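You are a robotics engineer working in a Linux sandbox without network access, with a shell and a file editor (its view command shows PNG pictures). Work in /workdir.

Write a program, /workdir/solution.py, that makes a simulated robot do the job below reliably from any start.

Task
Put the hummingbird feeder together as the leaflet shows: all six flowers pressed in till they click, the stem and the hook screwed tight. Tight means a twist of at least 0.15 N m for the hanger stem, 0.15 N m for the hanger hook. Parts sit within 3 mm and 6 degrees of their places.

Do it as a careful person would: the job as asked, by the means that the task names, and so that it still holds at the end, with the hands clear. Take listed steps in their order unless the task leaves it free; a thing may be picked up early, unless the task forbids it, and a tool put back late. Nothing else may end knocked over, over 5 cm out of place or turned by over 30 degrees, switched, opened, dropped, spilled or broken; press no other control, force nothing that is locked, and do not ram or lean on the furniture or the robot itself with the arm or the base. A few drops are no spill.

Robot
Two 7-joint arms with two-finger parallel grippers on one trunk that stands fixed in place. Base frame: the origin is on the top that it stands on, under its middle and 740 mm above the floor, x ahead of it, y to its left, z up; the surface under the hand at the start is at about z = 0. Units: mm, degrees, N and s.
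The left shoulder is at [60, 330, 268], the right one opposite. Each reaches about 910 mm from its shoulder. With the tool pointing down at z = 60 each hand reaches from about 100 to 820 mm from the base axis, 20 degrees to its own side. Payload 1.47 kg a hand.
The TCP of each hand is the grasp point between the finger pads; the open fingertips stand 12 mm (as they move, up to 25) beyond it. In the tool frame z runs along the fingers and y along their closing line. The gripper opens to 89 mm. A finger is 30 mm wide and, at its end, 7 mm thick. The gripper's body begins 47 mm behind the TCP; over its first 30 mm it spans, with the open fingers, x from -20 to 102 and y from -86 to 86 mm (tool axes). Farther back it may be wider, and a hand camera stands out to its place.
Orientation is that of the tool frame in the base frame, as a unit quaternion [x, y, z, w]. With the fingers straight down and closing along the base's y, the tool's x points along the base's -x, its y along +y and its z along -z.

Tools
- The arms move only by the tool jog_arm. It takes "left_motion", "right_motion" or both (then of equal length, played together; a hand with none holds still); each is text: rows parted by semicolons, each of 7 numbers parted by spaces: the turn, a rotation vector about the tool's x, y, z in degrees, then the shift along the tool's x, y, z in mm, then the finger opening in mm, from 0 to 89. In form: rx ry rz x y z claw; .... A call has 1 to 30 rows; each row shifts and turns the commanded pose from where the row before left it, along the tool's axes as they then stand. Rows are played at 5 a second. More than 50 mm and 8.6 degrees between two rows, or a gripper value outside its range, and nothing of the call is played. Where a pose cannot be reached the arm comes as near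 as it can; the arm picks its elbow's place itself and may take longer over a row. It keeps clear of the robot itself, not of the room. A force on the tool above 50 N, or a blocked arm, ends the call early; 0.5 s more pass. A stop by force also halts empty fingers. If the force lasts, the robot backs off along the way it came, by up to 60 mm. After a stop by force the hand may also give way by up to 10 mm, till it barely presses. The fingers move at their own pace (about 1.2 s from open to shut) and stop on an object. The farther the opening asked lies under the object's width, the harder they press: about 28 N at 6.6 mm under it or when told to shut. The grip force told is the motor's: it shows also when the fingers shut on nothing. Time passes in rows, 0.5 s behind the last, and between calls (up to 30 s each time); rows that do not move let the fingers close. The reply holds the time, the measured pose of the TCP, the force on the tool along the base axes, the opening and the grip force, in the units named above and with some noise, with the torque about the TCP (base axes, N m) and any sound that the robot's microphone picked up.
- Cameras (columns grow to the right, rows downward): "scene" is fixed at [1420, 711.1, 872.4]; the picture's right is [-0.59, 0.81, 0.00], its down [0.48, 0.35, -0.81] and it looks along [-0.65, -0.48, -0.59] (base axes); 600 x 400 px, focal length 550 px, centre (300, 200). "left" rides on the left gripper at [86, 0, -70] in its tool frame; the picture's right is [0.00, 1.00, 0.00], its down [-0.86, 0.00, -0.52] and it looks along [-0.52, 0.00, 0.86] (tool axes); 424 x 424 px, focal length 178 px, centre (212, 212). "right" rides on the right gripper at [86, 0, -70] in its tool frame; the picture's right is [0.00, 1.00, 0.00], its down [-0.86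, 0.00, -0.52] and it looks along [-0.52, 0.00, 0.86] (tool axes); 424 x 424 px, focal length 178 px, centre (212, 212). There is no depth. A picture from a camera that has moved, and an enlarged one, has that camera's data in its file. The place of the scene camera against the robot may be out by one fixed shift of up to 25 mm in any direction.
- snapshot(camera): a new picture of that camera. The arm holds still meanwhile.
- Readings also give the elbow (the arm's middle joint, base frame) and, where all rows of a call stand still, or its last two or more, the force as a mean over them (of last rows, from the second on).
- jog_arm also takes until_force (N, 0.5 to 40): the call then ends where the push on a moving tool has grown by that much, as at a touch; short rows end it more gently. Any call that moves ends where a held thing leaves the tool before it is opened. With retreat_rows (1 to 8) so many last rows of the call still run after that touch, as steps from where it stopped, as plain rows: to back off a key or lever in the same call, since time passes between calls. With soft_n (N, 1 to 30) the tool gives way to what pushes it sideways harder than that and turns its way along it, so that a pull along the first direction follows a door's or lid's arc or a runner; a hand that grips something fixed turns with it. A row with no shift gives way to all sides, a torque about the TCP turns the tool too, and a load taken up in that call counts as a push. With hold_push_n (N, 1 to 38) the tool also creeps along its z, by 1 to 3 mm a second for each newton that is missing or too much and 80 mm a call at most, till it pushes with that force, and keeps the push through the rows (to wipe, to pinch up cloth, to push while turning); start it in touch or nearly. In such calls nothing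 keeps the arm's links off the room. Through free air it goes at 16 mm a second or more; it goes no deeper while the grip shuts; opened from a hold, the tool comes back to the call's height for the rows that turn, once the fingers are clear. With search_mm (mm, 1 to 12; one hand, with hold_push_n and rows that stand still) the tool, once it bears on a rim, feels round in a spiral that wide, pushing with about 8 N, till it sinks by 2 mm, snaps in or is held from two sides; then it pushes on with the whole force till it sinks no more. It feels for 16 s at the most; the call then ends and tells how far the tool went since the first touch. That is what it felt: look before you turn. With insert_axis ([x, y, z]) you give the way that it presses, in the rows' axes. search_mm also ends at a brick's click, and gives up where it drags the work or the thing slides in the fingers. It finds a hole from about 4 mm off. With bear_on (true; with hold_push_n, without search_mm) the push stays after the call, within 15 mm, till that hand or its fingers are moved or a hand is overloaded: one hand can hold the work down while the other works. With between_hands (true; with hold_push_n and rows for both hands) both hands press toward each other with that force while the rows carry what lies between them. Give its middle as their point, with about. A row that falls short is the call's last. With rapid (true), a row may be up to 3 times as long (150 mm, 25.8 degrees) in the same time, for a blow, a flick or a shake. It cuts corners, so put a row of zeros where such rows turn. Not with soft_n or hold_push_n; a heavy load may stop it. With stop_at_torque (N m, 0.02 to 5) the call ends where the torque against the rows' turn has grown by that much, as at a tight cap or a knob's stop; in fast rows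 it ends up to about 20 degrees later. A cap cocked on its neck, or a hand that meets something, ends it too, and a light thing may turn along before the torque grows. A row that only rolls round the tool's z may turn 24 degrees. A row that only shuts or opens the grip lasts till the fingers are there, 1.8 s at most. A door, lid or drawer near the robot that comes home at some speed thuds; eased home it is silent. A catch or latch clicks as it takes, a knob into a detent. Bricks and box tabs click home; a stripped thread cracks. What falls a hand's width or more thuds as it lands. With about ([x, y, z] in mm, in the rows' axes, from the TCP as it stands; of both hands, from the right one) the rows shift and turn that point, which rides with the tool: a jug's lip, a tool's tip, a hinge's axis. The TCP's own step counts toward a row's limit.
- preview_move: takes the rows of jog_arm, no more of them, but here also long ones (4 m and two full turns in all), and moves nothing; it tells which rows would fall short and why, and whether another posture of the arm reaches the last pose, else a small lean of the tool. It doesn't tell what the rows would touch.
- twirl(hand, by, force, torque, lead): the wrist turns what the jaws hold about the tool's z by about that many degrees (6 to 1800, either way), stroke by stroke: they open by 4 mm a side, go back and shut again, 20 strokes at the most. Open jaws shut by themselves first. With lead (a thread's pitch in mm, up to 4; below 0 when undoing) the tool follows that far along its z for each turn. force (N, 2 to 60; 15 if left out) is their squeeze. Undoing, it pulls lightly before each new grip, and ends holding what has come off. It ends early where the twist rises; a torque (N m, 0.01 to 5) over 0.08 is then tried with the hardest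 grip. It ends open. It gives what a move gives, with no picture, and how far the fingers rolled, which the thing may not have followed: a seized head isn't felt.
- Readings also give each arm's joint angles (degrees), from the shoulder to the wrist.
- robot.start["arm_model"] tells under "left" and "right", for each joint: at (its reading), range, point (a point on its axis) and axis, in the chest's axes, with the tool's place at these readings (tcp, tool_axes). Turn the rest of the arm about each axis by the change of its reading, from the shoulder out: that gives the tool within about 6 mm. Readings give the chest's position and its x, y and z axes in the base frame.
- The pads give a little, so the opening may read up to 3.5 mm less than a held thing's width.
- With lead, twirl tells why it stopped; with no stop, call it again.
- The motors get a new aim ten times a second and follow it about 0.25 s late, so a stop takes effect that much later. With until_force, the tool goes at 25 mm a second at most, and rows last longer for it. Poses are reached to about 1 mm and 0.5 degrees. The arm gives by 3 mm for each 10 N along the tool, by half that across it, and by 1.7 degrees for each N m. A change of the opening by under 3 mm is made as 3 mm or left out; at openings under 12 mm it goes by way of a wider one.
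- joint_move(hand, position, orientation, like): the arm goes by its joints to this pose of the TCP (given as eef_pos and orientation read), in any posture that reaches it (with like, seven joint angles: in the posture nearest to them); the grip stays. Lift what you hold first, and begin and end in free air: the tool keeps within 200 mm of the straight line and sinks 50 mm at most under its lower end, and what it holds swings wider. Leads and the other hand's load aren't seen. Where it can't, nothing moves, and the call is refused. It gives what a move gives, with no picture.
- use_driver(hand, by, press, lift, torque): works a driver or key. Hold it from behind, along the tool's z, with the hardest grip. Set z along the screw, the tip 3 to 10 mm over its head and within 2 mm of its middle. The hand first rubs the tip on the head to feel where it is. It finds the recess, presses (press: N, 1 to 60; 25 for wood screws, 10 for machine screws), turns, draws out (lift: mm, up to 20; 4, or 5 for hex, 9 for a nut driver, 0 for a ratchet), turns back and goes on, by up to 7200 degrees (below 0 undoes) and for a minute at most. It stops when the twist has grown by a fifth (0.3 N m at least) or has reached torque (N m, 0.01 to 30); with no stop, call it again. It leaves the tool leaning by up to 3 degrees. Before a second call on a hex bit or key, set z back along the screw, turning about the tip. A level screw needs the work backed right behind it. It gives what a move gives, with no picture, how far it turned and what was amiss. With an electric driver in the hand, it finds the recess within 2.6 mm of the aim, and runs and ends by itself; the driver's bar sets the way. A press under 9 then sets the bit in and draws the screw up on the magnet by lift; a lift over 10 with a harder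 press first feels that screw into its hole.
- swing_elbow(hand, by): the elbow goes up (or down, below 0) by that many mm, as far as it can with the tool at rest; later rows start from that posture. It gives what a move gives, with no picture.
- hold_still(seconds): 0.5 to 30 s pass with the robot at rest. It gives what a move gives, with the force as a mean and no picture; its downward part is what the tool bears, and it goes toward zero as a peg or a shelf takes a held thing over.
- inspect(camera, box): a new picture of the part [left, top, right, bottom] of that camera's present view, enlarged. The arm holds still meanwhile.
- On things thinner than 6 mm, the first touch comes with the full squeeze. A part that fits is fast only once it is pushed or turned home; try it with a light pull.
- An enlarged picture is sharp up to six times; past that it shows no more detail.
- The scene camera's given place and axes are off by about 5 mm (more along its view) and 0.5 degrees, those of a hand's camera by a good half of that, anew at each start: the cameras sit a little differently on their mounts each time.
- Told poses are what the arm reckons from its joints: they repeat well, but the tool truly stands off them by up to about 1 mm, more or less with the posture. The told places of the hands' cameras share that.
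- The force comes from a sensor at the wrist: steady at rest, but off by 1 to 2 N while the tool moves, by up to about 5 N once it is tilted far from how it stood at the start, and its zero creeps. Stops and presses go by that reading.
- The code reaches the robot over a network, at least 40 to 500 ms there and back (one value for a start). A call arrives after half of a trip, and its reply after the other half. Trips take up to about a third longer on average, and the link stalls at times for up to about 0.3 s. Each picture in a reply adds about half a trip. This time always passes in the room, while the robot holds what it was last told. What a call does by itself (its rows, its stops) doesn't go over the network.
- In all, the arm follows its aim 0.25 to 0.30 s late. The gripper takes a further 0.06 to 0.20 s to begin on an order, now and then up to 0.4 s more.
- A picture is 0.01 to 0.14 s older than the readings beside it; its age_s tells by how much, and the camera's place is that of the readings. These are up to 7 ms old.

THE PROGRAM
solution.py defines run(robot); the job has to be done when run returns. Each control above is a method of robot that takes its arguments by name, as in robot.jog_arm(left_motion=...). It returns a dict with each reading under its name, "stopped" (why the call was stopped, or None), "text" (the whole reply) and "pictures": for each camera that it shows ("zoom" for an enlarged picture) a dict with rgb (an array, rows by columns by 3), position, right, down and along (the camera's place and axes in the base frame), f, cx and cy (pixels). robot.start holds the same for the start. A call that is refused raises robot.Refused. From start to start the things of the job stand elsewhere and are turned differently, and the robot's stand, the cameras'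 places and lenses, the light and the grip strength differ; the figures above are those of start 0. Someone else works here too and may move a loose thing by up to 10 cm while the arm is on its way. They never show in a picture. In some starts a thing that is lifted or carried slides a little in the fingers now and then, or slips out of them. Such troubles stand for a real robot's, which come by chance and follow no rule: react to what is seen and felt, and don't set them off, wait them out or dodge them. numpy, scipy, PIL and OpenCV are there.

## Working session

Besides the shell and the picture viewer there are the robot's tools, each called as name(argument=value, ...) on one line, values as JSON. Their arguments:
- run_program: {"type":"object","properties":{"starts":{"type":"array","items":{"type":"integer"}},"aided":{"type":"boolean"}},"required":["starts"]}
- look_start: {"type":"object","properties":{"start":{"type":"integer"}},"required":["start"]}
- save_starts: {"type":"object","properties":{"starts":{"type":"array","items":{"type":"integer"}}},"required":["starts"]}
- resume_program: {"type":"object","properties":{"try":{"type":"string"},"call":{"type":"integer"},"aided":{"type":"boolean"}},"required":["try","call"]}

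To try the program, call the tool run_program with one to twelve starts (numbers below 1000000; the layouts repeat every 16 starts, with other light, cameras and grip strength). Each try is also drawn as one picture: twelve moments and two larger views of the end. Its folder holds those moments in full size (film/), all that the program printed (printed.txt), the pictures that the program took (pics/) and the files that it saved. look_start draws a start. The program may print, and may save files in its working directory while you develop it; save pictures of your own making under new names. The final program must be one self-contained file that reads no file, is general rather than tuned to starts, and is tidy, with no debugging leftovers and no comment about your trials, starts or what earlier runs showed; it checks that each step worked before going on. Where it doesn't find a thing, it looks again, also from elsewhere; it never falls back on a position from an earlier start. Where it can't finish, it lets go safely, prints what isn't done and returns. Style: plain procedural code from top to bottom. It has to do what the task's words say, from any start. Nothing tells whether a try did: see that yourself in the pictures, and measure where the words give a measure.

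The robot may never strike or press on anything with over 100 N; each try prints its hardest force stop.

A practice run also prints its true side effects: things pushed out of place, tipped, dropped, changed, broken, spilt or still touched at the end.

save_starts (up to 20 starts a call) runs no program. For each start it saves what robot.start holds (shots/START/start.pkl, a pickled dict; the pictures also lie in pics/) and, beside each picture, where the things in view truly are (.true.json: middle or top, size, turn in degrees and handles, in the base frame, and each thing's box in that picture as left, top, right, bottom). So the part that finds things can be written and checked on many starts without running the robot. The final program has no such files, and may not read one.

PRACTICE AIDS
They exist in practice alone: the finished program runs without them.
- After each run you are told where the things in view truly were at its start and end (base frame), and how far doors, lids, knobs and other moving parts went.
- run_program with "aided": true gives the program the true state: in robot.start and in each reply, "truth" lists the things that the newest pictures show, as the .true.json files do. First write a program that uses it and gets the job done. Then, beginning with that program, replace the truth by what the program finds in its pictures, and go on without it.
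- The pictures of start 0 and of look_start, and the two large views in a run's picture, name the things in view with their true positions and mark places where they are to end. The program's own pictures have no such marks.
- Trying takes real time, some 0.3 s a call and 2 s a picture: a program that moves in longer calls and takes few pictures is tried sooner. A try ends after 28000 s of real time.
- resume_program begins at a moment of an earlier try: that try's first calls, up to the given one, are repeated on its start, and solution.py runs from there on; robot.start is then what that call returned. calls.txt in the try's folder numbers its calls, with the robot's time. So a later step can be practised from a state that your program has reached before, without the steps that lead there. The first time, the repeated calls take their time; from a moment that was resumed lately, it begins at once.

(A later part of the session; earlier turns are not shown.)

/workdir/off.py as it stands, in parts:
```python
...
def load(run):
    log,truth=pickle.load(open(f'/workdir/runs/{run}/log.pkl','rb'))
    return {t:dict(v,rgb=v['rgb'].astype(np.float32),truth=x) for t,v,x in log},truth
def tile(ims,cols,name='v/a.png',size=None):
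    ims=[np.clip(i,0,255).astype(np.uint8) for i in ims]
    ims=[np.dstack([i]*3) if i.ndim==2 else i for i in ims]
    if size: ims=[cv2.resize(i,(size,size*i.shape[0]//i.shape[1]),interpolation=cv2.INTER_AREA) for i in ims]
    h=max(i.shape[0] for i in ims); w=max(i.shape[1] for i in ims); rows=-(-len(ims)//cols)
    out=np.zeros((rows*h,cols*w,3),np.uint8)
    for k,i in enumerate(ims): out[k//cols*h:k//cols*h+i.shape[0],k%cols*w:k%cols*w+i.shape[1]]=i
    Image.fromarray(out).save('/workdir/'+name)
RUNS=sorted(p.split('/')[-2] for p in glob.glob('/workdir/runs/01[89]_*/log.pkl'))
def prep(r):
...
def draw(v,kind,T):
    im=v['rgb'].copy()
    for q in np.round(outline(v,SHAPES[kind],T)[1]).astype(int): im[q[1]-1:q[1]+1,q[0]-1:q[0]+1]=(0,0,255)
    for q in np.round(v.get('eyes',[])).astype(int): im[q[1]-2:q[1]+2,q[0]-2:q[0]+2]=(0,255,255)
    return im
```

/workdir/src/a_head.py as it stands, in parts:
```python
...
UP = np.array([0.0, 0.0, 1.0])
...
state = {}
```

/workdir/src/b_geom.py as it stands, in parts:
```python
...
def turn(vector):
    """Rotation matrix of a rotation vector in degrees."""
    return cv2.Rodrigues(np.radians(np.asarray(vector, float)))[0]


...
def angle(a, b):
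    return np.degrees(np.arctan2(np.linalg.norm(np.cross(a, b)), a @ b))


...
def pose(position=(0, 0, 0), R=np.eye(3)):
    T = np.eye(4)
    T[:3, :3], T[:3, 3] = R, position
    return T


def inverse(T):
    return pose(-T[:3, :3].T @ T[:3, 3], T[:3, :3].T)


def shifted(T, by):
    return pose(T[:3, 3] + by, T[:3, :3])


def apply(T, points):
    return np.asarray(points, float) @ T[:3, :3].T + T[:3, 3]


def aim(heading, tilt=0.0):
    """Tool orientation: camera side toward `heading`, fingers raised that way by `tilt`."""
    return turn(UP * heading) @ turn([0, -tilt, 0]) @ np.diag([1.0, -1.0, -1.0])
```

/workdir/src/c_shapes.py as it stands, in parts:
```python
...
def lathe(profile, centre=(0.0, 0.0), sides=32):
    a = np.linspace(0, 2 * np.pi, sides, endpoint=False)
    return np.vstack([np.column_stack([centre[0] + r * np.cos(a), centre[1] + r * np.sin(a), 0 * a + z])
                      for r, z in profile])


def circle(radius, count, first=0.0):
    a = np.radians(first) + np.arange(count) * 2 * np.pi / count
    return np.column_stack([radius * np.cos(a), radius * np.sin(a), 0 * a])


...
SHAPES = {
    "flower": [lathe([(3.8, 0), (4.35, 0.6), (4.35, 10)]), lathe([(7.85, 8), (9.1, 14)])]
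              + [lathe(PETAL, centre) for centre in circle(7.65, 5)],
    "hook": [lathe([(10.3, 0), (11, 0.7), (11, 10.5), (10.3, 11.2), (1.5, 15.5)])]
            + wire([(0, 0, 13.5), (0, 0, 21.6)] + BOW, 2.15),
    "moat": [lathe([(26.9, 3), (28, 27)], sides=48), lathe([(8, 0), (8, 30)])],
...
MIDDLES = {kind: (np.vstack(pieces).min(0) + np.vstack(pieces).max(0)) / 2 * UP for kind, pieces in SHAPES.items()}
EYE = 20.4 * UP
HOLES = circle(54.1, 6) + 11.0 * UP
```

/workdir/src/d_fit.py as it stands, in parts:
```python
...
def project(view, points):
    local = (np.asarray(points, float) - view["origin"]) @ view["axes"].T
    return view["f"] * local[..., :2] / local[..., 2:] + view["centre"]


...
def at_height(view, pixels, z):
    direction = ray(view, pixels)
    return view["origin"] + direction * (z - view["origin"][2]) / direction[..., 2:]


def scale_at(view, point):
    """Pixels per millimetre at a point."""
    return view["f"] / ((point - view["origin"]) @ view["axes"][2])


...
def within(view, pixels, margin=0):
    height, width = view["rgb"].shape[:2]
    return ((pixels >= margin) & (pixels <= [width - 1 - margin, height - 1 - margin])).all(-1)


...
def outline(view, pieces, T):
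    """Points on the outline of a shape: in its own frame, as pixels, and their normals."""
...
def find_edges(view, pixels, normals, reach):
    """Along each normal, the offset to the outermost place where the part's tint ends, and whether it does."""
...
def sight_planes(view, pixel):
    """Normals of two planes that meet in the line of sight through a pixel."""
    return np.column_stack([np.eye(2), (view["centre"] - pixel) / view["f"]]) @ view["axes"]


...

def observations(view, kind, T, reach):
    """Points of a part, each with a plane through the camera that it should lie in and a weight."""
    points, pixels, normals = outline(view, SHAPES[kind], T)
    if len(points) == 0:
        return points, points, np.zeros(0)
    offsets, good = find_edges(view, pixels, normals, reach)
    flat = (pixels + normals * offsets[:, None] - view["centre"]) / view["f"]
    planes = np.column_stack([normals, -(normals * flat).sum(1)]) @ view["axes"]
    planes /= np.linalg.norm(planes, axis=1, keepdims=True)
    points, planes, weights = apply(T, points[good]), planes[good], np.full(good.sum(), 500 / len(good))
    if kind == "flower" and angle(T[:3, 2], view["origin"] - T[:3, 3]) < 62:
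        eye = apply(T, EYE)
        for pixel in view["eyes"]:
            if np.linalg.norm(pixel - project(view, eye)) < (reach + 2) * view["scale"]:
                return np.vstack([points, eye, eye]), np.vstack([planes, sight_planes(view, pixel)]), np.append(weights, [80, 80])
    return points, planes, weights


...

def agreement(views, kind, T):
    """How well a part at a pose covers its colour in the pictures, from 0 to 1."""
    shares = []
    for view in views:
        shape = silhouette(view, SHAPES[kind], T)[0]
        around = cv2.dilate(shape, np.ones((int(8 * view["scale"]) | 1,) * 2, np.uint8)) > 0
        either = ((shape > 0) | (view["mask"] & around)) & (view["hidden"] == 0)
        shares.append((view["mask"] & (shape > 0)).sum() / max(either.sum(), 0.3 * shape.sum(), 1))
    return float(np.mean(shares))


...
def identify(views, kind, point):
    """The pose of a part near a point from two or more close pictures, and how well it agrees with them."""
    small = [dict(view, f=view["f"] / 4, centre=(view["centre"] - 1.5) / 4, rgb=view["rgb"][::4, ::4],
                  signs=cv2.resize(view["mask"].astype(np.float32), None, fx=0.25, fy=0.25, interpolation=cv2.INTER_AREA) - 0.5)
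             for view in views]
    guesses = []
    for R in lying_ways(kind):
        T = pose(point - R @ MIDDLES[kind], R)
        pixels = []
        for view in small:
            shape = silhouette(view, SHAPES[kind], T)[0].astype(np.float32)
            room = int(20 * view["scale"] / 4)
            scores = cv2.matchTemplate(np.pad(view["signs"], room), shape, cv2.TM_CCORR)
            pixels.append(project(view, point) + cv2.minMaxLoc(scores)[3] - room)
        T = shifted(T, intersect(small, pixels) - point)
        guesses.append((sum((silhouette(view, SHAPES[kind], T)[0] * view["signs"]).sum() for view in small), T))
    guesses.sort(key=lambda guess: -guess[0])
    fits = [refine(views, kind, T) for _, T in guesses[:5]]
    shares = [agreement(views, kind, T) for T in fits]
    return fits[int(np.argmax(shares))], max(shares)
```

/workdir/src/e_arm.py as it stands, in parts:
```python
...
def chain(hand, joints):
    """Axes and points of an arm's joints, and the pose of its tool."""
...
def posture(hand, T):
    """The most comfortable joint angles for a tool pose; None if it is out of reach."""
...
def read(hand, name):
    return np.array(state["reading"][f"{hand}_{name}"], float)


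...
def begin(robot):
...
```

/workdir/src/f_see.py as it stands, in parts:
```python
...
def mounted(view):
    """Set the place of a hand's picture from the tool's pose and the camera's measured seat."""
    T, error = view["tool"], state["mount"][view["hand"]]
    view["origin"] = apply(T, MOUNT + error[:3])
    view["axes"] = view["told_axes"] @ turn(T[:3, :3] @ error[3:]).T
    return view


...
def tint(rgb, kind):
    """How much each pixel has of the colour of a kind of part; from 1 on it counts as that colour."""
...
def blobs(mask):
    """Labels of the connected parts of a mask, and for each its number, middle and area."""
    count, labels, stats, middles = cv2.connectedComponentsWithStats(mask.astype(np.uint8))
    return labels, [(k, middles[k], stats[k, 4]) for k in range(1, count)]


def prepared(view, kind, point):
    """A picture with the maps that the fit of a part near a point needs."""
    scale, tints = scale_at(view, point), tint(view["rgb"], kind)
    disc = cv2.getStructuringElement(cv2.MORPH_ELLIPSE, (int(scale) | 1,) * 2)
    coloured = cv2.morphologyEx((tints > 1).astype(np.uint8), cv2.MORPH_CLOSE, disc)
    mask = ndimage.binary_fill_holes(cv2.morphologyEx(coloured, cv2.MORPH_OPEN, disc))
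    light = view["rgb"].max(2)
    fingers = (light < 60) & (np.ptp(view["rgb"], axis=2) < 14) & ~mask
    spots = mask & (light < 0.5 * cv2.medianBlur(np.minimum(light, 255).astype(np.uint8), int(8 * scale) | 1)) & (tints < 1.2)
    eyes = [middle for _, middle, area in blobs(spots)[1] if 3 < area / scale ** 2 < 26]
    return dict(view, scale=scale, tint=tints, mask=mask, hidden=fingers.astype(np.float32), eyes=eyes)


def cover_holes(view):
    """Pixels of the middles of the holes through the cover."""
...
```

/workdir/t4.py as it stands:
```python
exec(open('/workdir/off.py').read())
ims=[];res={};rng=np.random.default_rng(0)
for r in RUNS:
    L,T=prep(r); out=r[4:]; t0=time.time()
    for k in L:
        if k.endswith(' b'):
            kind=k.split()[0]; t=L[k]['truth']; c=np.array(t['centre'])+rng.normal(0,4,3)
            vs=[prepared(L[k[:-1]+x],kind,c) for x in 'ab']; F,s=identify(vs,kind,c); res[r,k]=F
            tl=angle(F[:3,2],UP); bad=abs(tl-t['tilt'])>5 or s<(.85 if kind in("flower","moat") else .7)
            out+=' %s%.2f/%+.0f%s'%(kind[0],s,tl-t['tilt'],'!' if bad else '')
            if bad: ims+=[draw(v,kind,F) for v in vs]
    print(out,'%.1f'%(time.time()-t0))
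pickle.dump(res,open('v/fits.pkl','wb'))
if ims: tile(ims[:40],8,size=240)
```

View /workdir/v/a.png

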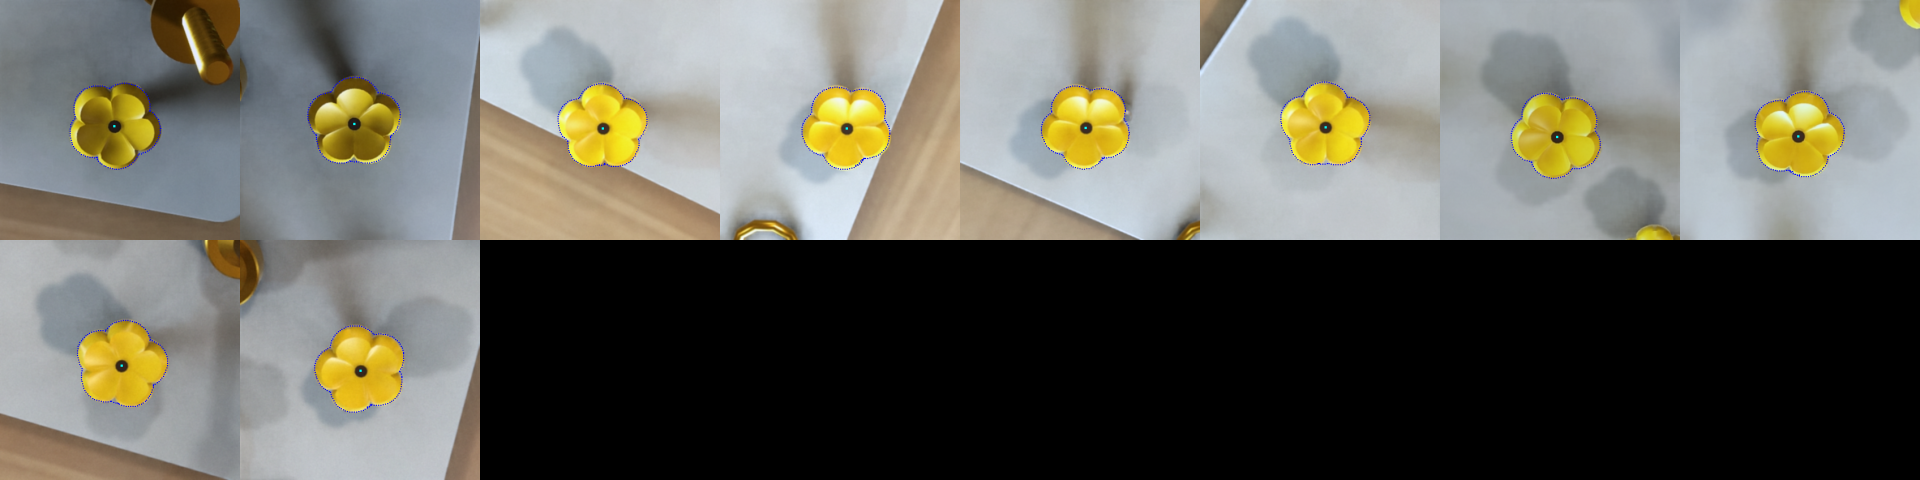

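```bash
cd /workdir
python3 - <<'EOF'
s=open('src/d_fit.py').read()
i=s.index('def observations'); j=s.index('def agreement')
s=s[:i]+'''def sighted_marks(view, kind, T, reach):
    """The marks of a part (holes, a flower's eye) that a picture shows: their numbers and pixels."""
    found = {}
    if angle(T[:3, 2], view["origin"] - T[:3, 3]) < 65:
        for k, mark in enumerate(MARKS.get(kind, [])):
            for pixel in view["marks"]:
                if np.linalg.norm(pixel - project(view, apply(T, mark))) < reach * view["scale"]:
                    found[k] = pixel
    return found


def observations(view, kind, T, reach):
    """Points of a part, each with a plane through the camera that it should lie in, its miss and a weight."""
    points, pixels, normals = outline(view, SHAPES[kind], T)
    planes, weights = np.zeros((0, 3)), np.zeros(0)
    if len(points):
        offsets, good = find_edges(view, pixels, normals, reach)
        flat = (pixels + normals * offsets[:, None] - view["centre"]) / view["f"]
        planes = np.column_stack([normals, -(normals * flat).sum(1)]) @ view["axes"]
        points, planes, weights = points[good], planes[good], np.full(good.sum(), 300 / len(good))
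    for k, pixel in sighted_marks(view, kind, T, reach + 2).items():
        points = np.vstack([points, MARKS[kind][k], MARKS[kind][k]])
        planes, weights = np.vstack([planes, sight_planes(view, pixel)]), np.append(weights, [80, 80])
    points, planes = apply(T, points), planes / np.linalg.norm(planes, axis=1, keepdims=True)
    miss = ((points - view["origin"]) * planes).sum(1)
    return points, planes, miss, weights / (1 + (miss / max(0.25, reach / 2 - 0.3)) ** 2)


def refine(views, kind, T, spread=LOOSE, frame=np.eye(3), reach=5, calibrate=False):
    """Move a part until its outline and marks lie where the pictures show them.

    `spread` is how far it may be off along and about the axes of `frame`.
    With `calibrate`, the seat of the hand's camera is corrected along with it.
    """
    axes = np.kron(np.eye(2), frame)
    prior = np.diag(np.repeat([0, 0, 3.0 ** -2, 0.5 ** -2], 3))
    prior[:6, :6] = axes @ np.diag(np.power(spread, -2.0)) @ axes.T
    count = 12 if calibrate else 6
    moved = np.zeros(12)
    for width in np.maximum(reach * 0.75 ** np.arange(10), 1):
        pivot = apply(T, MIDDLES[kind])
        normal, pull = prior.copy(), -prior @ moved
        for view in views:
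            points, planes, miss, weights = observations(view, kind, T, width)
            R = view["tool"][:3, :3]
            J = np.hstack([planes, np.radians(np.cross(points - pivot, planes)),
                           -planes @ R, np.radians(np.cross(planes, points - view["origin"])) @ R])
            normal += J.T @ (J * weights[:, None])
            pull -= J.T @ (weights * miss)
        step = np.linalg.solve(normal[:count, :count], pull[:count])
        moved[:count] += step
        T = pose(pivot + step[:3], turn(step[3:6])) @ shifted(T, -pivot)
        if calibrate:
            state["mount"][views[0]["hand"]] += step[6:]
            views = [mounted(view) for view in views]
    return T


'''+s[j:]
s=s.replace('''    fits = [refine(views, kind, T) for _, T in guesses[:5]]
    shares = [agreement(views, kind, T) for T in fits]
    return fits[int(np.argmax(shares))], max(shares)
''','''    upright = [T for _, T in guesses if T[2, 2] > 0.99]
    fits = [refine(views, kind, T) for T in upright[:1] + [T for _, T in guesses[:4]]]
    T = max(fits, key=lambda T: agreement(views, kind, T) + sum(0.04 * len(sighted_marks(view, kind, T, 1)) for view in views))
    return T, agreement(views, kind, T)
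''')
open('src/d_fit.py','w').write(s)
s=open('src/c_shapes.py').read()
s=s.replace('''    "post":''','''    "cover": [lathe([(77, 0), (77, 10), (75, 12.5)], sides=96)],
    "stud": [lathe([(2.8, 54), (2.8, 58.6), (1.8, 59.8)])],
    "post":''')
s=s.replace('''EYE = 20.4 * UP
HOLES = circle(54.1, 6) + 11.0 * UP
''','''MARKS = {"flower": [20.4 * UP], "cover": circle(54.1, 6) + 11.0 * UP}
LOOSE = (9, 9, 9, 30, 30, 30)
STANDING = (9, 9, 0.2, 0.2, 0.2, 30)
''')
open('src/c_shapes.py','w').write(s)
s=open('src/f_see.py').read()
i=s.index('def prepared')
s=s[:i]+'''def cover_holes(view, scale):
    """Pixels of the middles of the holes through the cover."""
    r, g, b = np.moveaxis(view["rgb"], 2, 0)
    labels, gaps = blobs((r - np.maximum(g, b) < 0.25 * r + 4) | (g - b > 0.35 * (r - b)))
    found = []
    for k, middle, area in gaps:
        if 20 < area / scale ** 2 < 140 and within(view, middle, 6 * scale):
            spread = np.sqrt(np.linalg.eigvalsh(np.cov(np.nonzero(labels == k))))
            if area > 0.9 * 4 * np.pi * spread.prod() and 7 < 4 * spread[1] / scale < 14.5:
                found.append(middle)
    return found


def flower_eyes(view, scale, mask):
    """Pixels of the dark middles of flowers."""
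    light = np.minimum(view["rgb"].max(2), 255).astype(np.uint8)
    dark = mask & (light < 0.55 * cv2.medianBlur(light, int(8 * scale) | 1)) & (tint(view["rgb"], "flower") < 1.2)
    return [middle for _, middle, area in blobs(dark)[1] if 3 < area / scale ** 2 < 26]


def prepared(view, kind, point):
    """A picture with the maps that the fit of a part near a point needs."""
    scale, tints = scale_at(view, point), tint(view["rgb"], kind)
    disc = cv2.getStructuringElement(cv2.MORPH_ELLIPSE, (int(scale) | 1,) * 2)
    coloured = cv2.morphologyEx((tints > 1).astype(np.uint8), cv2.MORPH_CLOSE, disc)
    mask = cv2.morphologyEx(coloured, cv2.MORPH_OPEN, disc) > 0
    labels, gaps = blobs(~mask)
    mask |= np.isin(labels, [k for k, _, area in gaps if area < (2500 if kind == "moat" else 150) * scale ** 2])
    fingers = (view["rgb"].max(2) < 60) & (np.ptp(view["rgb"], axis=2) < 14) & ~mask
    marks = cover_holes(view, scale) if kind == "cover" else flower_eyes(view, scale, mask) if kind == "flower" else []
    return dict(view, scale=scale, tint=tints, mask=mask, hidden=fingers.astype(np.float32), marks=marks)
'''
open('src/f_see.py','w').write(s)
s=open('off.py').read().replace("v.get('eyes',[])","v.get('marks',[])"); open('off.py','w').write(s)
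EOF
cat > t6.py <<'EOF'
exec(open('/workdir/off.py').read())
ims=[];rad=[]
def square_up(views,T):
    seen=[apply(inverse(T),at_height(v,p,T[2,3]+11)) for v in views for p in v['marks']]
    turns=[np.exp(6j*np.arctan2(p[1],p[0])) for p in seen if abs(np.hypot(*p[:2])-54)<12]
    return T@pose(R=turn(UP*np.degrees(np.angle(sum(turns)))/6))
for r in RUNS:
    L,T=prep(r); c=np.array([t for t in T if 'cover' in t['name']][0]['centre']); c[2]=10
    vs=[prepared(L['cal%d'%k],'cover',c) for k in range(4)]
    C=square_up(vs,pose(c+[3,-3,0])); C=refine(vs,'cover',C,STANDING,reach=10,calibrate=True)
    e=[np.linalg.norm(p-project(v,apply(C,MARKS['cover'][k])))/v['scale'] for v in vs for k,p in sighted_marks(v,'cover',C,3).items()]
    o=np.concatenate([observations(v,'cover',C,2)[2][:-12] for v in vs])
    d=[t for t in T if 'dish' in t['name']][0]['centre']; d=np.array([d[0],d[1],0]); v=prepared(mounted(L['post']),'post',d); P=refine([v],'post',pose(d+[3,3,0]),STANDING)
    print(r,np.round(state['mount']['right'],2).tolist(),len(e),'%.2f %.2f'%(np.mean(e),max(e)),'edge %.2f %.2f'%(np.median(o),o.std()),C[:3,3]-c,'%.2f'%agreement(vs,'cover',C),'post',P[:3,3]-d,'%.2f'%agreement([v],'post',P))
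    ims+=[draw(vs[0],'cover',C),draw(v,'post',P)]
tile(ims[:12],6,size=330)
EOF
python3 t6.py
```

```text
018_start17 [-3.43, -2.7, 4.0, 0.58, 0.38, -0.39] 11 0.54 1.08 edge -1.72 1.11 [ 0.6 -0.5  0. ] 0.87 post [ 0.2  1.6 -0. ] 0.89
018_start19 [-2.9, 0.92, -4.1, -0.29, 0.64, -0.33] 11 0.38 0.94 edge -1.80 1.21 [-0.4  0.9 -0. ] 0.83 post [-1.1  1.5 -0. ] 0.92
018_start22 [-2.45, -2.41, 2.1, 0.27, 0.46, 0.18] 11 0.84 1.60 edge -1.31 0.98 [-0.7  0.2  0. ] 0.87 post [-0.8  0.2 -0.1] 0.89
018_start25 [-5.24, -1.96, 3.1, -0.11, 0.55, -0.48] 14 0.30 0.67 edge -2.04 1.04 [-0.1 -0.6  0. ] 0.87 post [ 0.9  1.2 -0. ] 0.91
019_start18 [-1.78, -1.32, 2.4, -0.33, -0.06, -0.32] 10 0.63 1.25 edge -1.36 1.07 [-0.3  1.5  0. ] 0.85 post [ 0.1  1.4 -0.1] 0.89
019_start20 [0.31, 4.2, 4.62, 0.3, 0.08, 0.56] 8 1.11 2.40 edge -0.76 0.98 [1.  0.2 0. ] 0.88 post [ 1.   0.7 -0.1] 0.87
019_start21 [-1.71, -3.07, 2.09, -0.3, 0.39, -0.86] 11 0.47 1.11 edge -1.70 1.16 [ 0.6 -0.1  0. ] 0.81 post [ 1.1  0.9 -0. ] 0.92
019_start23 [-2.06, 0.83, 2.64, 0.39, 0.43, -0.15] 10 0.60 1.16 edge -1.43 1.04 [ 0.2 -0.1  0. ] 0.86 post [ 0.4 -0.  -0.1] 0.89
019_start24 [0.34, -1.05, 2.55, -0.15, 0.59, 0.2] 10 0.68 1.28 edge -1.50 1.06 [-1.5 -0.   0. ] 0.86 post [-0.1 -0.5 -0. ] 0.90
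019_start26 [2.45, -0.19, 4.16, 0.57, 0.34, -0.28] 10 0.89 1.84 edge -1.41 0.99 [-0.3 -0.3  0. ] 0.87 post [-1.3 -0.6 -0.1] 0.88
019_start27 [1.68, -2.18, -1.61, 0.09, 0.4, -0.02] 10 0.74 1.75 edge -1.35 1.20 [ 0.1 -0.1 -0. ] 0.83 post [ 0.4  0.6 -0.1] 0.88
019_start28 [-1.0, -0.97, -1.7, -0.29, 0.6, -0.32] 13 0.54 1.33 edge -1.58 1.03 [ 0.4 -0.1 -0. ] 0.86 post [ 0.5  0.7 -0. ] 0.90
019_start29 [-2.11, 0.49, 0.71, 0.5, 0.78, -0.59] 10 0.32 0.81 edge -1.62 1.18 [ 0.  -0.5  0. ] 0.86 post [ 0.6  0.1 -0. ] 0.90
019_start30 [-1.92, -0.64, 3.19, 0.02, 0.6, -0.45] 10 0.68 1.48 edge -1.62 1.15 [ 0.  -1.1  0. ] 0.82 post [ 0.8  1.2 -0. ] 0.94
019_start31 [-1.19, -3.25, 4.69, -0.32, 0.54, 0.23] 11 0.70 1.28 edge -1.48 1.03 [ 0.1 -0.4  0. ] 0.86 post [-0.1  0.6 -0.1] 0.89
019_start32 [-0.47, -0.29, 5.3, -0.01, 0.41, -0.05] 10 0.95 1.75 edge -1.38 1.03 [-0.1 -0.2  0. ] 0.86 post [-1.   2.6 -0.1] 0.89
```

View /workdir/v/a.png

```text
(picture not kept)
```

```bash
cd /workdir; python3 - <<'EOF'
s=open('src/f_see.py').read()
i=s.index('def cover_holes'); j=s.index('def flower_eyes')
s=s[:i]+'''def cover_holes(view, scale):
    """Pixels of the middles of the holes through the cover."""
    redness = np.clip(view["rgb"][..., 0] - view["rgb"][..., 1:].max(2), 0, 255).astype(np.uint8)
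    around = cv2.medianBlur(redness, int(20 * scale) | 1)
    labels, gaps = blobs((redness < 0.4 * around) & (around > 25))
    found = []
    for k, middle, area in gaps:
        if 15 < area / scale ** 2 < 160 and within(view, middle, 6 * scale):
            spread = np.sqrt(np.linalg.eigvalsh(np.cov(np.nonzero(labels == k))))
            if area > 0.93 * 4 * np.pi * spread.prod() and 6 < 4 * spread[1] / scale < 15:
                found.append(middle)
    return found


'''+s[j:]
open('src/f_see.py','w').write(s)
EOF
cat > t6.py <<'EOF'
exec(open('/workdir/off.py').read())
from scipy.optimize import least_squares
ims=[];data=[]
def square_up(views,T):
    seen=[apply(inverse(T),at_height(v,p,T[2,3]+11)) for v in views for p in v['marks']]
    turns=[np.exp(6j*np.arctan2(p[1],p[0])) for p in seen if abs(np.hypot(*p[:2])-54)<12]
    return T@pose(R=turn(UP*np.degrees(np.angle(sum(turns)))/6))
for r in RUNS:
    L,T=prep(r); c=np.array([t for t in T if 'cover' in t['name']][0]['centre']); c[2]=10
    vs=[prepared(L['cal%d'%k],'cover',c) for k in range(4)]
    keep=[v['tint'] for v in vs]
    if len(sys.argv)<2:
        for v in vs: v['tint']=v['tint']*0
    C=square_up(vs,pose(c+[3,-3,0])); C=refine(vs,'cover',C,STANDING,reach=10,calibrate=True)
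    for v,t in zip(vs,keep): v['tint']=t
    e=[np.linalg.norm(p-project(v,apply(C,MARKS['cover'][k])))/v['scale'] for v in vs for k,p in sighted_marks(v,'cover',C,3).items()]
    for v in vs:
        pts,pix,nor=outline(v,SHAPES['cover'],C); off,good=find_edges(v,pix,nor,4 if len(sys.argv)<2 else 1.5); data.append((v,C,(pix+nor*off[:,None])[good]))
    d=[t for t in T if 'dish' in t['name']][0]['centre']; d=np.array([d[0],d[1],0]); v=prepared(mounted(L['post']),'post',d); P=refine([v],'post',pose(d+[3,3,0]),STANDING)
    print(r,np.round(state['mount']['right'],2).tolist(),len(e),'%.2f %.2f'%(np.mean(e),max(e)),C[:3,3]-c,'%.2f'%agreement(vs,'cover',C),'post',P[:3,3]-d,'%.2f'%agreement([v],'post',P))
    ims+=[draw(vs[0],'cover',C),draw(vs[3],'cover',C)]
def res(x):
    o=[]
    for v,C,px in data:
        a=np.linalg.norm(at_height(v,px,C[2,3]+x[1])[:,:2]-C[:2,3],axis=1)-x[0]; b=np.linalg.norm(at_height(v,px,C[2,3]+x[3])[:,:2]-C[:2,3],axis=1)-x[2]
        o.append(np.minimum(a,b))
    return np.concatenate(o)
f=least_squares(res,[79,0,78,11],loss='cauchy',f_scale=.2); print(np.round(f.x,2).tolist(),np.median(np.abs(f.fun)))
tile(ims[:12],6,size=330)
EOF
python3 t6.py
```

```text
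018_start17 [-0.61, -1.64, 3.16, 0.68, -0.31, 0.11] 24 0.17 0.80 [ 0.6 -0.5  0. ] 0.86 post [-0.3  1.4 -0.1] 0.89
018_start19 [-0.2, 1.93, -4.11, -0.27, -0.1, 0.36] 22 0.13 0.30 [-0.4  0.9 -0. ] 0.83 post [-1.8  1.5 -0. ] 0.92
018_start22 [-1.03, -2.85, -0.35, 0.17, 0.26, 0.11] 23 0.25 0.75 [-0.9  0.3 -0. ] 0.85 post [-1.  -0.1 -0. ] 0.91
018_start25 [-2.67, -1.65, 3.72, -0.28, -0.19, 0.11] 24 0.14 0.74 [-0.1 -0.6  0. ] 0.87 post [ 0.4  0.9 -0. ] 0.90
019_start18 [0.03, -0.95, 0.66, -0.32, -0.44, -0.1] 23 0.16 1.51 [-0.5  1.4  0. ] 0.84 post [-0.3  1.2 -0. ] 0.90
019_start20 [1.0, 2.65, 0.68, 0.07, 0.22, 0.1] 24 0.26 0.83 [ 0.8  0.6 -0. ] 0.86 post [ 1.   0.8 -0.1] 0.91
019_start21 [0.65, -1.19, 1.98, -0.03, -0.25, -0.12] 21 0.13 0.28 [ 0.5 -0.2  0. ] 0.81 post [ 0.5  0.8 -0.1] 0.92
019_start23 [-0.06, -0.35, 1.2, -0.01, -0.01, -0.02] 24 0.21 0.93 [0.1 0.1 0. ] 0.85 post [-0.  -0.2 -0.1] 0.90
019_start24 [1.78, -1.68, 0.69, -0.28, 0.35, 0.11] 24 0.26 1.06 [-1.6  0.2  0. ] 0.85 post [-0.4 -0.7 -0. ] 0.91
019_start26 [4.19, -1.13, 1.47, 0.27, 0.12, -0.37] 23 0.15 0.61 [-0.4 -0.2  0. ] 0.85 post [-1.4 -1.  -0. ] 0.90
019_start27 [2.9, -1.92, -4.3, 0.24, 0.27, -0.09] 22 0.12 0.45 [-0.3  0.1 -0. ] 0.81 post [ 0.1  0.6 -0. ] 0.90
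019_start28 [1.25, 0.6, -2.33, -0.05, 0.05, 0.18] 23 0.11 0.26 [ 0.3 -0.3 -0. ] 0.85 post [ 0.1  0.6 -0. ] 0.90
019_start29 [0.41, 1.61, 0.7, 0.54, 0.09, -0.0] 24 0.12 0.48 [ 0.1 -0.6  0. ] 0.85 post [ 0.2 -0.1 -0.1] 0.90
019_start30 [0.04, 0.15, 2.19, 0.14, 0.13, -0.01] 21 0.12 0.47 [ 0.  -1.1  0. ] 0.81 post [ 0.3  1.4 -0. ] 0.94
019_start31 [-0.35, -3.64, 2.46, -0.35, 0.44, 0.14] 24 0.24 0.56 [-0.2 -0.3  0. ] 0.84 post [-0.4  0.5 -0. ] 0.91
019_start32 [0.57, -1.69, 1.97, -0.42, 0.4, -0.2] 23 0.18 0.76 [-0.2 -0.2  0. ] 0.85 post [-0.9  2.2 -0. ] 0.91
[80.0, 6.99, 80.0, 8.15] 0.14853197781445715
```

```bash
cd /workdir; sed -i 's/"cover": \[lathe(.*/"cover": [lathe([(80, 7), (80, 8.2), (76, 12.5)], sides=96)],/' src/c_shapes.py; python3 t6.py x | cut -c1-130; python3 - <<'EOF'
exec(open('/workdir/off.py').read())
for r in RUNS[2:4]:
    L,T=load(r)
    for k in ['A','cal0','cal1','cal2','cal3']:
        v=L[k]; print(k,np.round(v['told_axes']@v['tool'][:3,:3],3).ravel().tolist(),round(v['f'],1),v['centre'])
d=pickle.load(open('shots/0/start.pkl','rb'))
class Rb: start=d
begin(Rb)
for T in (pose([550,330,100],aim(0)),):
    q=posture('left',T); a,p,t=chain('left',q); print(q); print(p); print(a)
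print(state['arms']['left']['range'].tolist()); print([pickle.load(open(f'shots/{s}/start.pkl','rb'))['pictures']['left']['f'] for s in range(16)])
EOF
```

```text
018_start17 [-0.7, -1.7, 3.2, 0.66, -0.29, 0.1] 24 0.17 0.87 [ 0.6 -0.5  0. ] 0.90 post [-0.3  1.5 -0.1] 0.89
018_start19 [-0.07, 1.97, -4.02, -0.27, -0.14, 0.38] 22 0.14 0.28 [-0.3  0.9 -0. ] 0.87 post [-1.8  1.5 -0. ] 0.91
018_start22 [-0.99, -2.9, -0.36, 0.16, 0.25, 0.1] 23 0.25 0.74 [-0.9  0.3 -0. ] 0.89 post [-1.  -0.1 -0. ] 0.91
018_start25 [-2.66, -1.6, 3.76, -0.27, -0.2, 0.12] 24 0.15 0.76 [-0.1 -0.6  0. ] 0.91 post [ 0.4  0.9 -0. ] 0.90
019_start18 [0.03, -0.82, 0.73, -0.29, -0.45, -0.08] 23 0.17 1.50 [-0.5  1.4  0. ] 0.88 post [-0.3  1.2 -0. ] 0.90
019_start20 [1.19, 2.67, 0.75, 0.06, 0.16, 0.14] 24 0.27 0.82 [ 0.8  0.6 -0. ] 0.90 post [ 0.9  0.8 -0.1] 0.91
019_start21 [0.73, -1.3, 1.93, -0.06, -0.26, -0.12] 21 0.13 0.26 [ 0.6 -0.2  0. ] 0.85 post [ 0.6  0.8 -0.1] 0.92
019_start23 [-0.1, -0.37, 1.22, -0.01, 0.0, -0.02] 24 0.21 0.96 [0.1 0.1 0. ] 0.89 post [-0.  -0.2 -0.1] 0.90
019_start24 [2.05, -1.45, 0.92, -0.25, 0.26, 0.2] 24 0.28 1.05 [-1.6  0.1  0. ] 0.89 post [-0.4 -0.7 -0. ] 0.91
019_start26 [4.12, -1.07, 1.55, 0.29, 0.13, -0.37] 23 0.16 0.61 [-0.3 -0.2  0. ] 0.89 post [-1.4 -1.  -0. ] 0.90
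019_start27 [2.99, -1.89, -4.13, 0.23, 0.22, -0.05] 22 0.13 0.46 [-0.3  0.  -0. ] 0.85 post [ 0.   0.6 -0. ] 0.90
019_start28 [1.13, 0.56, -2.34, -0.05, 0.09, 0.16] 23 0.12 0.26 [ 0.3 -0.2 -0. ] 0.89 post [ 0.1  0.7 -0. ] 0.90
019_start29 [0.58, 1.63, 0.77, 0.54, 0.04, 0.01] 24 0.13 0.56 [ 0.1 -0.6  0. ] 0.89 post [ 0.2 -0.1 -0.1] 0.90
019_start30 [0.03, 0.15, 2.25, 0.13, 0.13, -0.01] 21 0.12 0.45 [ 0.  -1.1  0. ] 0.85 post [ 0.3  1.3 -0. ] 0.94
019_start31 [-0.33, -3.53, 2.51, -0.32, 0.43, 0.16] 24 0.25 0.54 [-0.2 -0.4 -0. ] 0.88 post [-0.4  0.6 -0. ] 0.91
019_start32 [0.57, -1.39, 2.21, -0.37, 0.37, -0.12] 23 0.20 0.68 [-0.2 -0.2  0. ] 0.89 post [-0.9  2.2 -0. ] 0.91
[79.98, 6.77, 79.97, 8.19] 0.14102734821571516
A [0.002, 1.0, -0.001, -0.855, 0.001, -0.52, -0.519, 0.002, 0.855] 178.1 [211.5 211.5]
cal0 [0.002, 1.0, -0.001, -0.856, 0.001, -0.517, -0.517, 0.001, 0.856] 426.6 [211.5 284.6]
cal1 [0.001, 1.0, 0.001, -0.855, 0.001, -0.519, -0.519, -0.0, 0.855] 429.1 [305.5 286.2]
cal2 [-0.0, 1.0, 0.004, -0.856, 0.002, -0.517, -0.517, -0.003, 0.856] 429.1 [213.9 286.2]
cal3 [0.0, 1.0, -0.001, -0.855, -0.0, -0.519, -0.519, 0.001, 0.855] 317.3 [165.2 218.6]
A [0.001, 1.0, -0.001, -0.855, 0.0, -0.519, -0.519, 0.001, 0.855] 178.1 [211.5 211.5]
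cal0 [0.001, 1.0, -0.001, -0.856, 0.0, -0.517, -0.517, 0.001, 0.856] 429.1 [211.5 286.2]
cal1 [-0.002, 1.0, 0.001, -0.855, -0.001, -0.518, -0.518, -0.002, 0.855] 429.1 [305.5 283.8]
cal2 [0.0, 1.0, -0.001, -0.856, -0.0, -0.517, -0.517, 0.001, 0.856] 429.1 [211.5 286.2]
cal3 [-0.001, 1.0, -0.001, -0.856, -0.001, -0.517, -0.517, 0.0, 0.856] 317.3 [165.2 218.6]
[  0.   13.8   0.  122.3   0.   43.8   0. ]
[[ 59.9 330.2 268.1]
 [ 59.9 330.2 268.1]
 [129.9 330.2 552.6]
 [180.9 330.1 540.1]
 [474.  330.  346.7]
 [474.  330.  346.7]
 [550.  330.  249.8]]
[[ 0.   0.  -1. ]
 [ 0.   1.   0. ]
 [-0.2  0.  -1. ]
 [ 0.   1.   0. ]
 [-0.7  0.   0.7]
 [ 0.   1.  -0. ]
 [-0.   0.   1. ]]
[[-175.0, 175.0], [-116.0, 118.0], [-175.0, 175.0], [-3.0, 181.0], [-175.0, 175.0], [-95.0, 178.0], [-175.0, 175.0]]
[178.1, 178.1, 178.1, 178.1, 178.1, 178.1, 178.1, 178.1, 178.1, 178.1, 178.1, 178.1, 178.1, 178.1, 178.1, 178.1]
```

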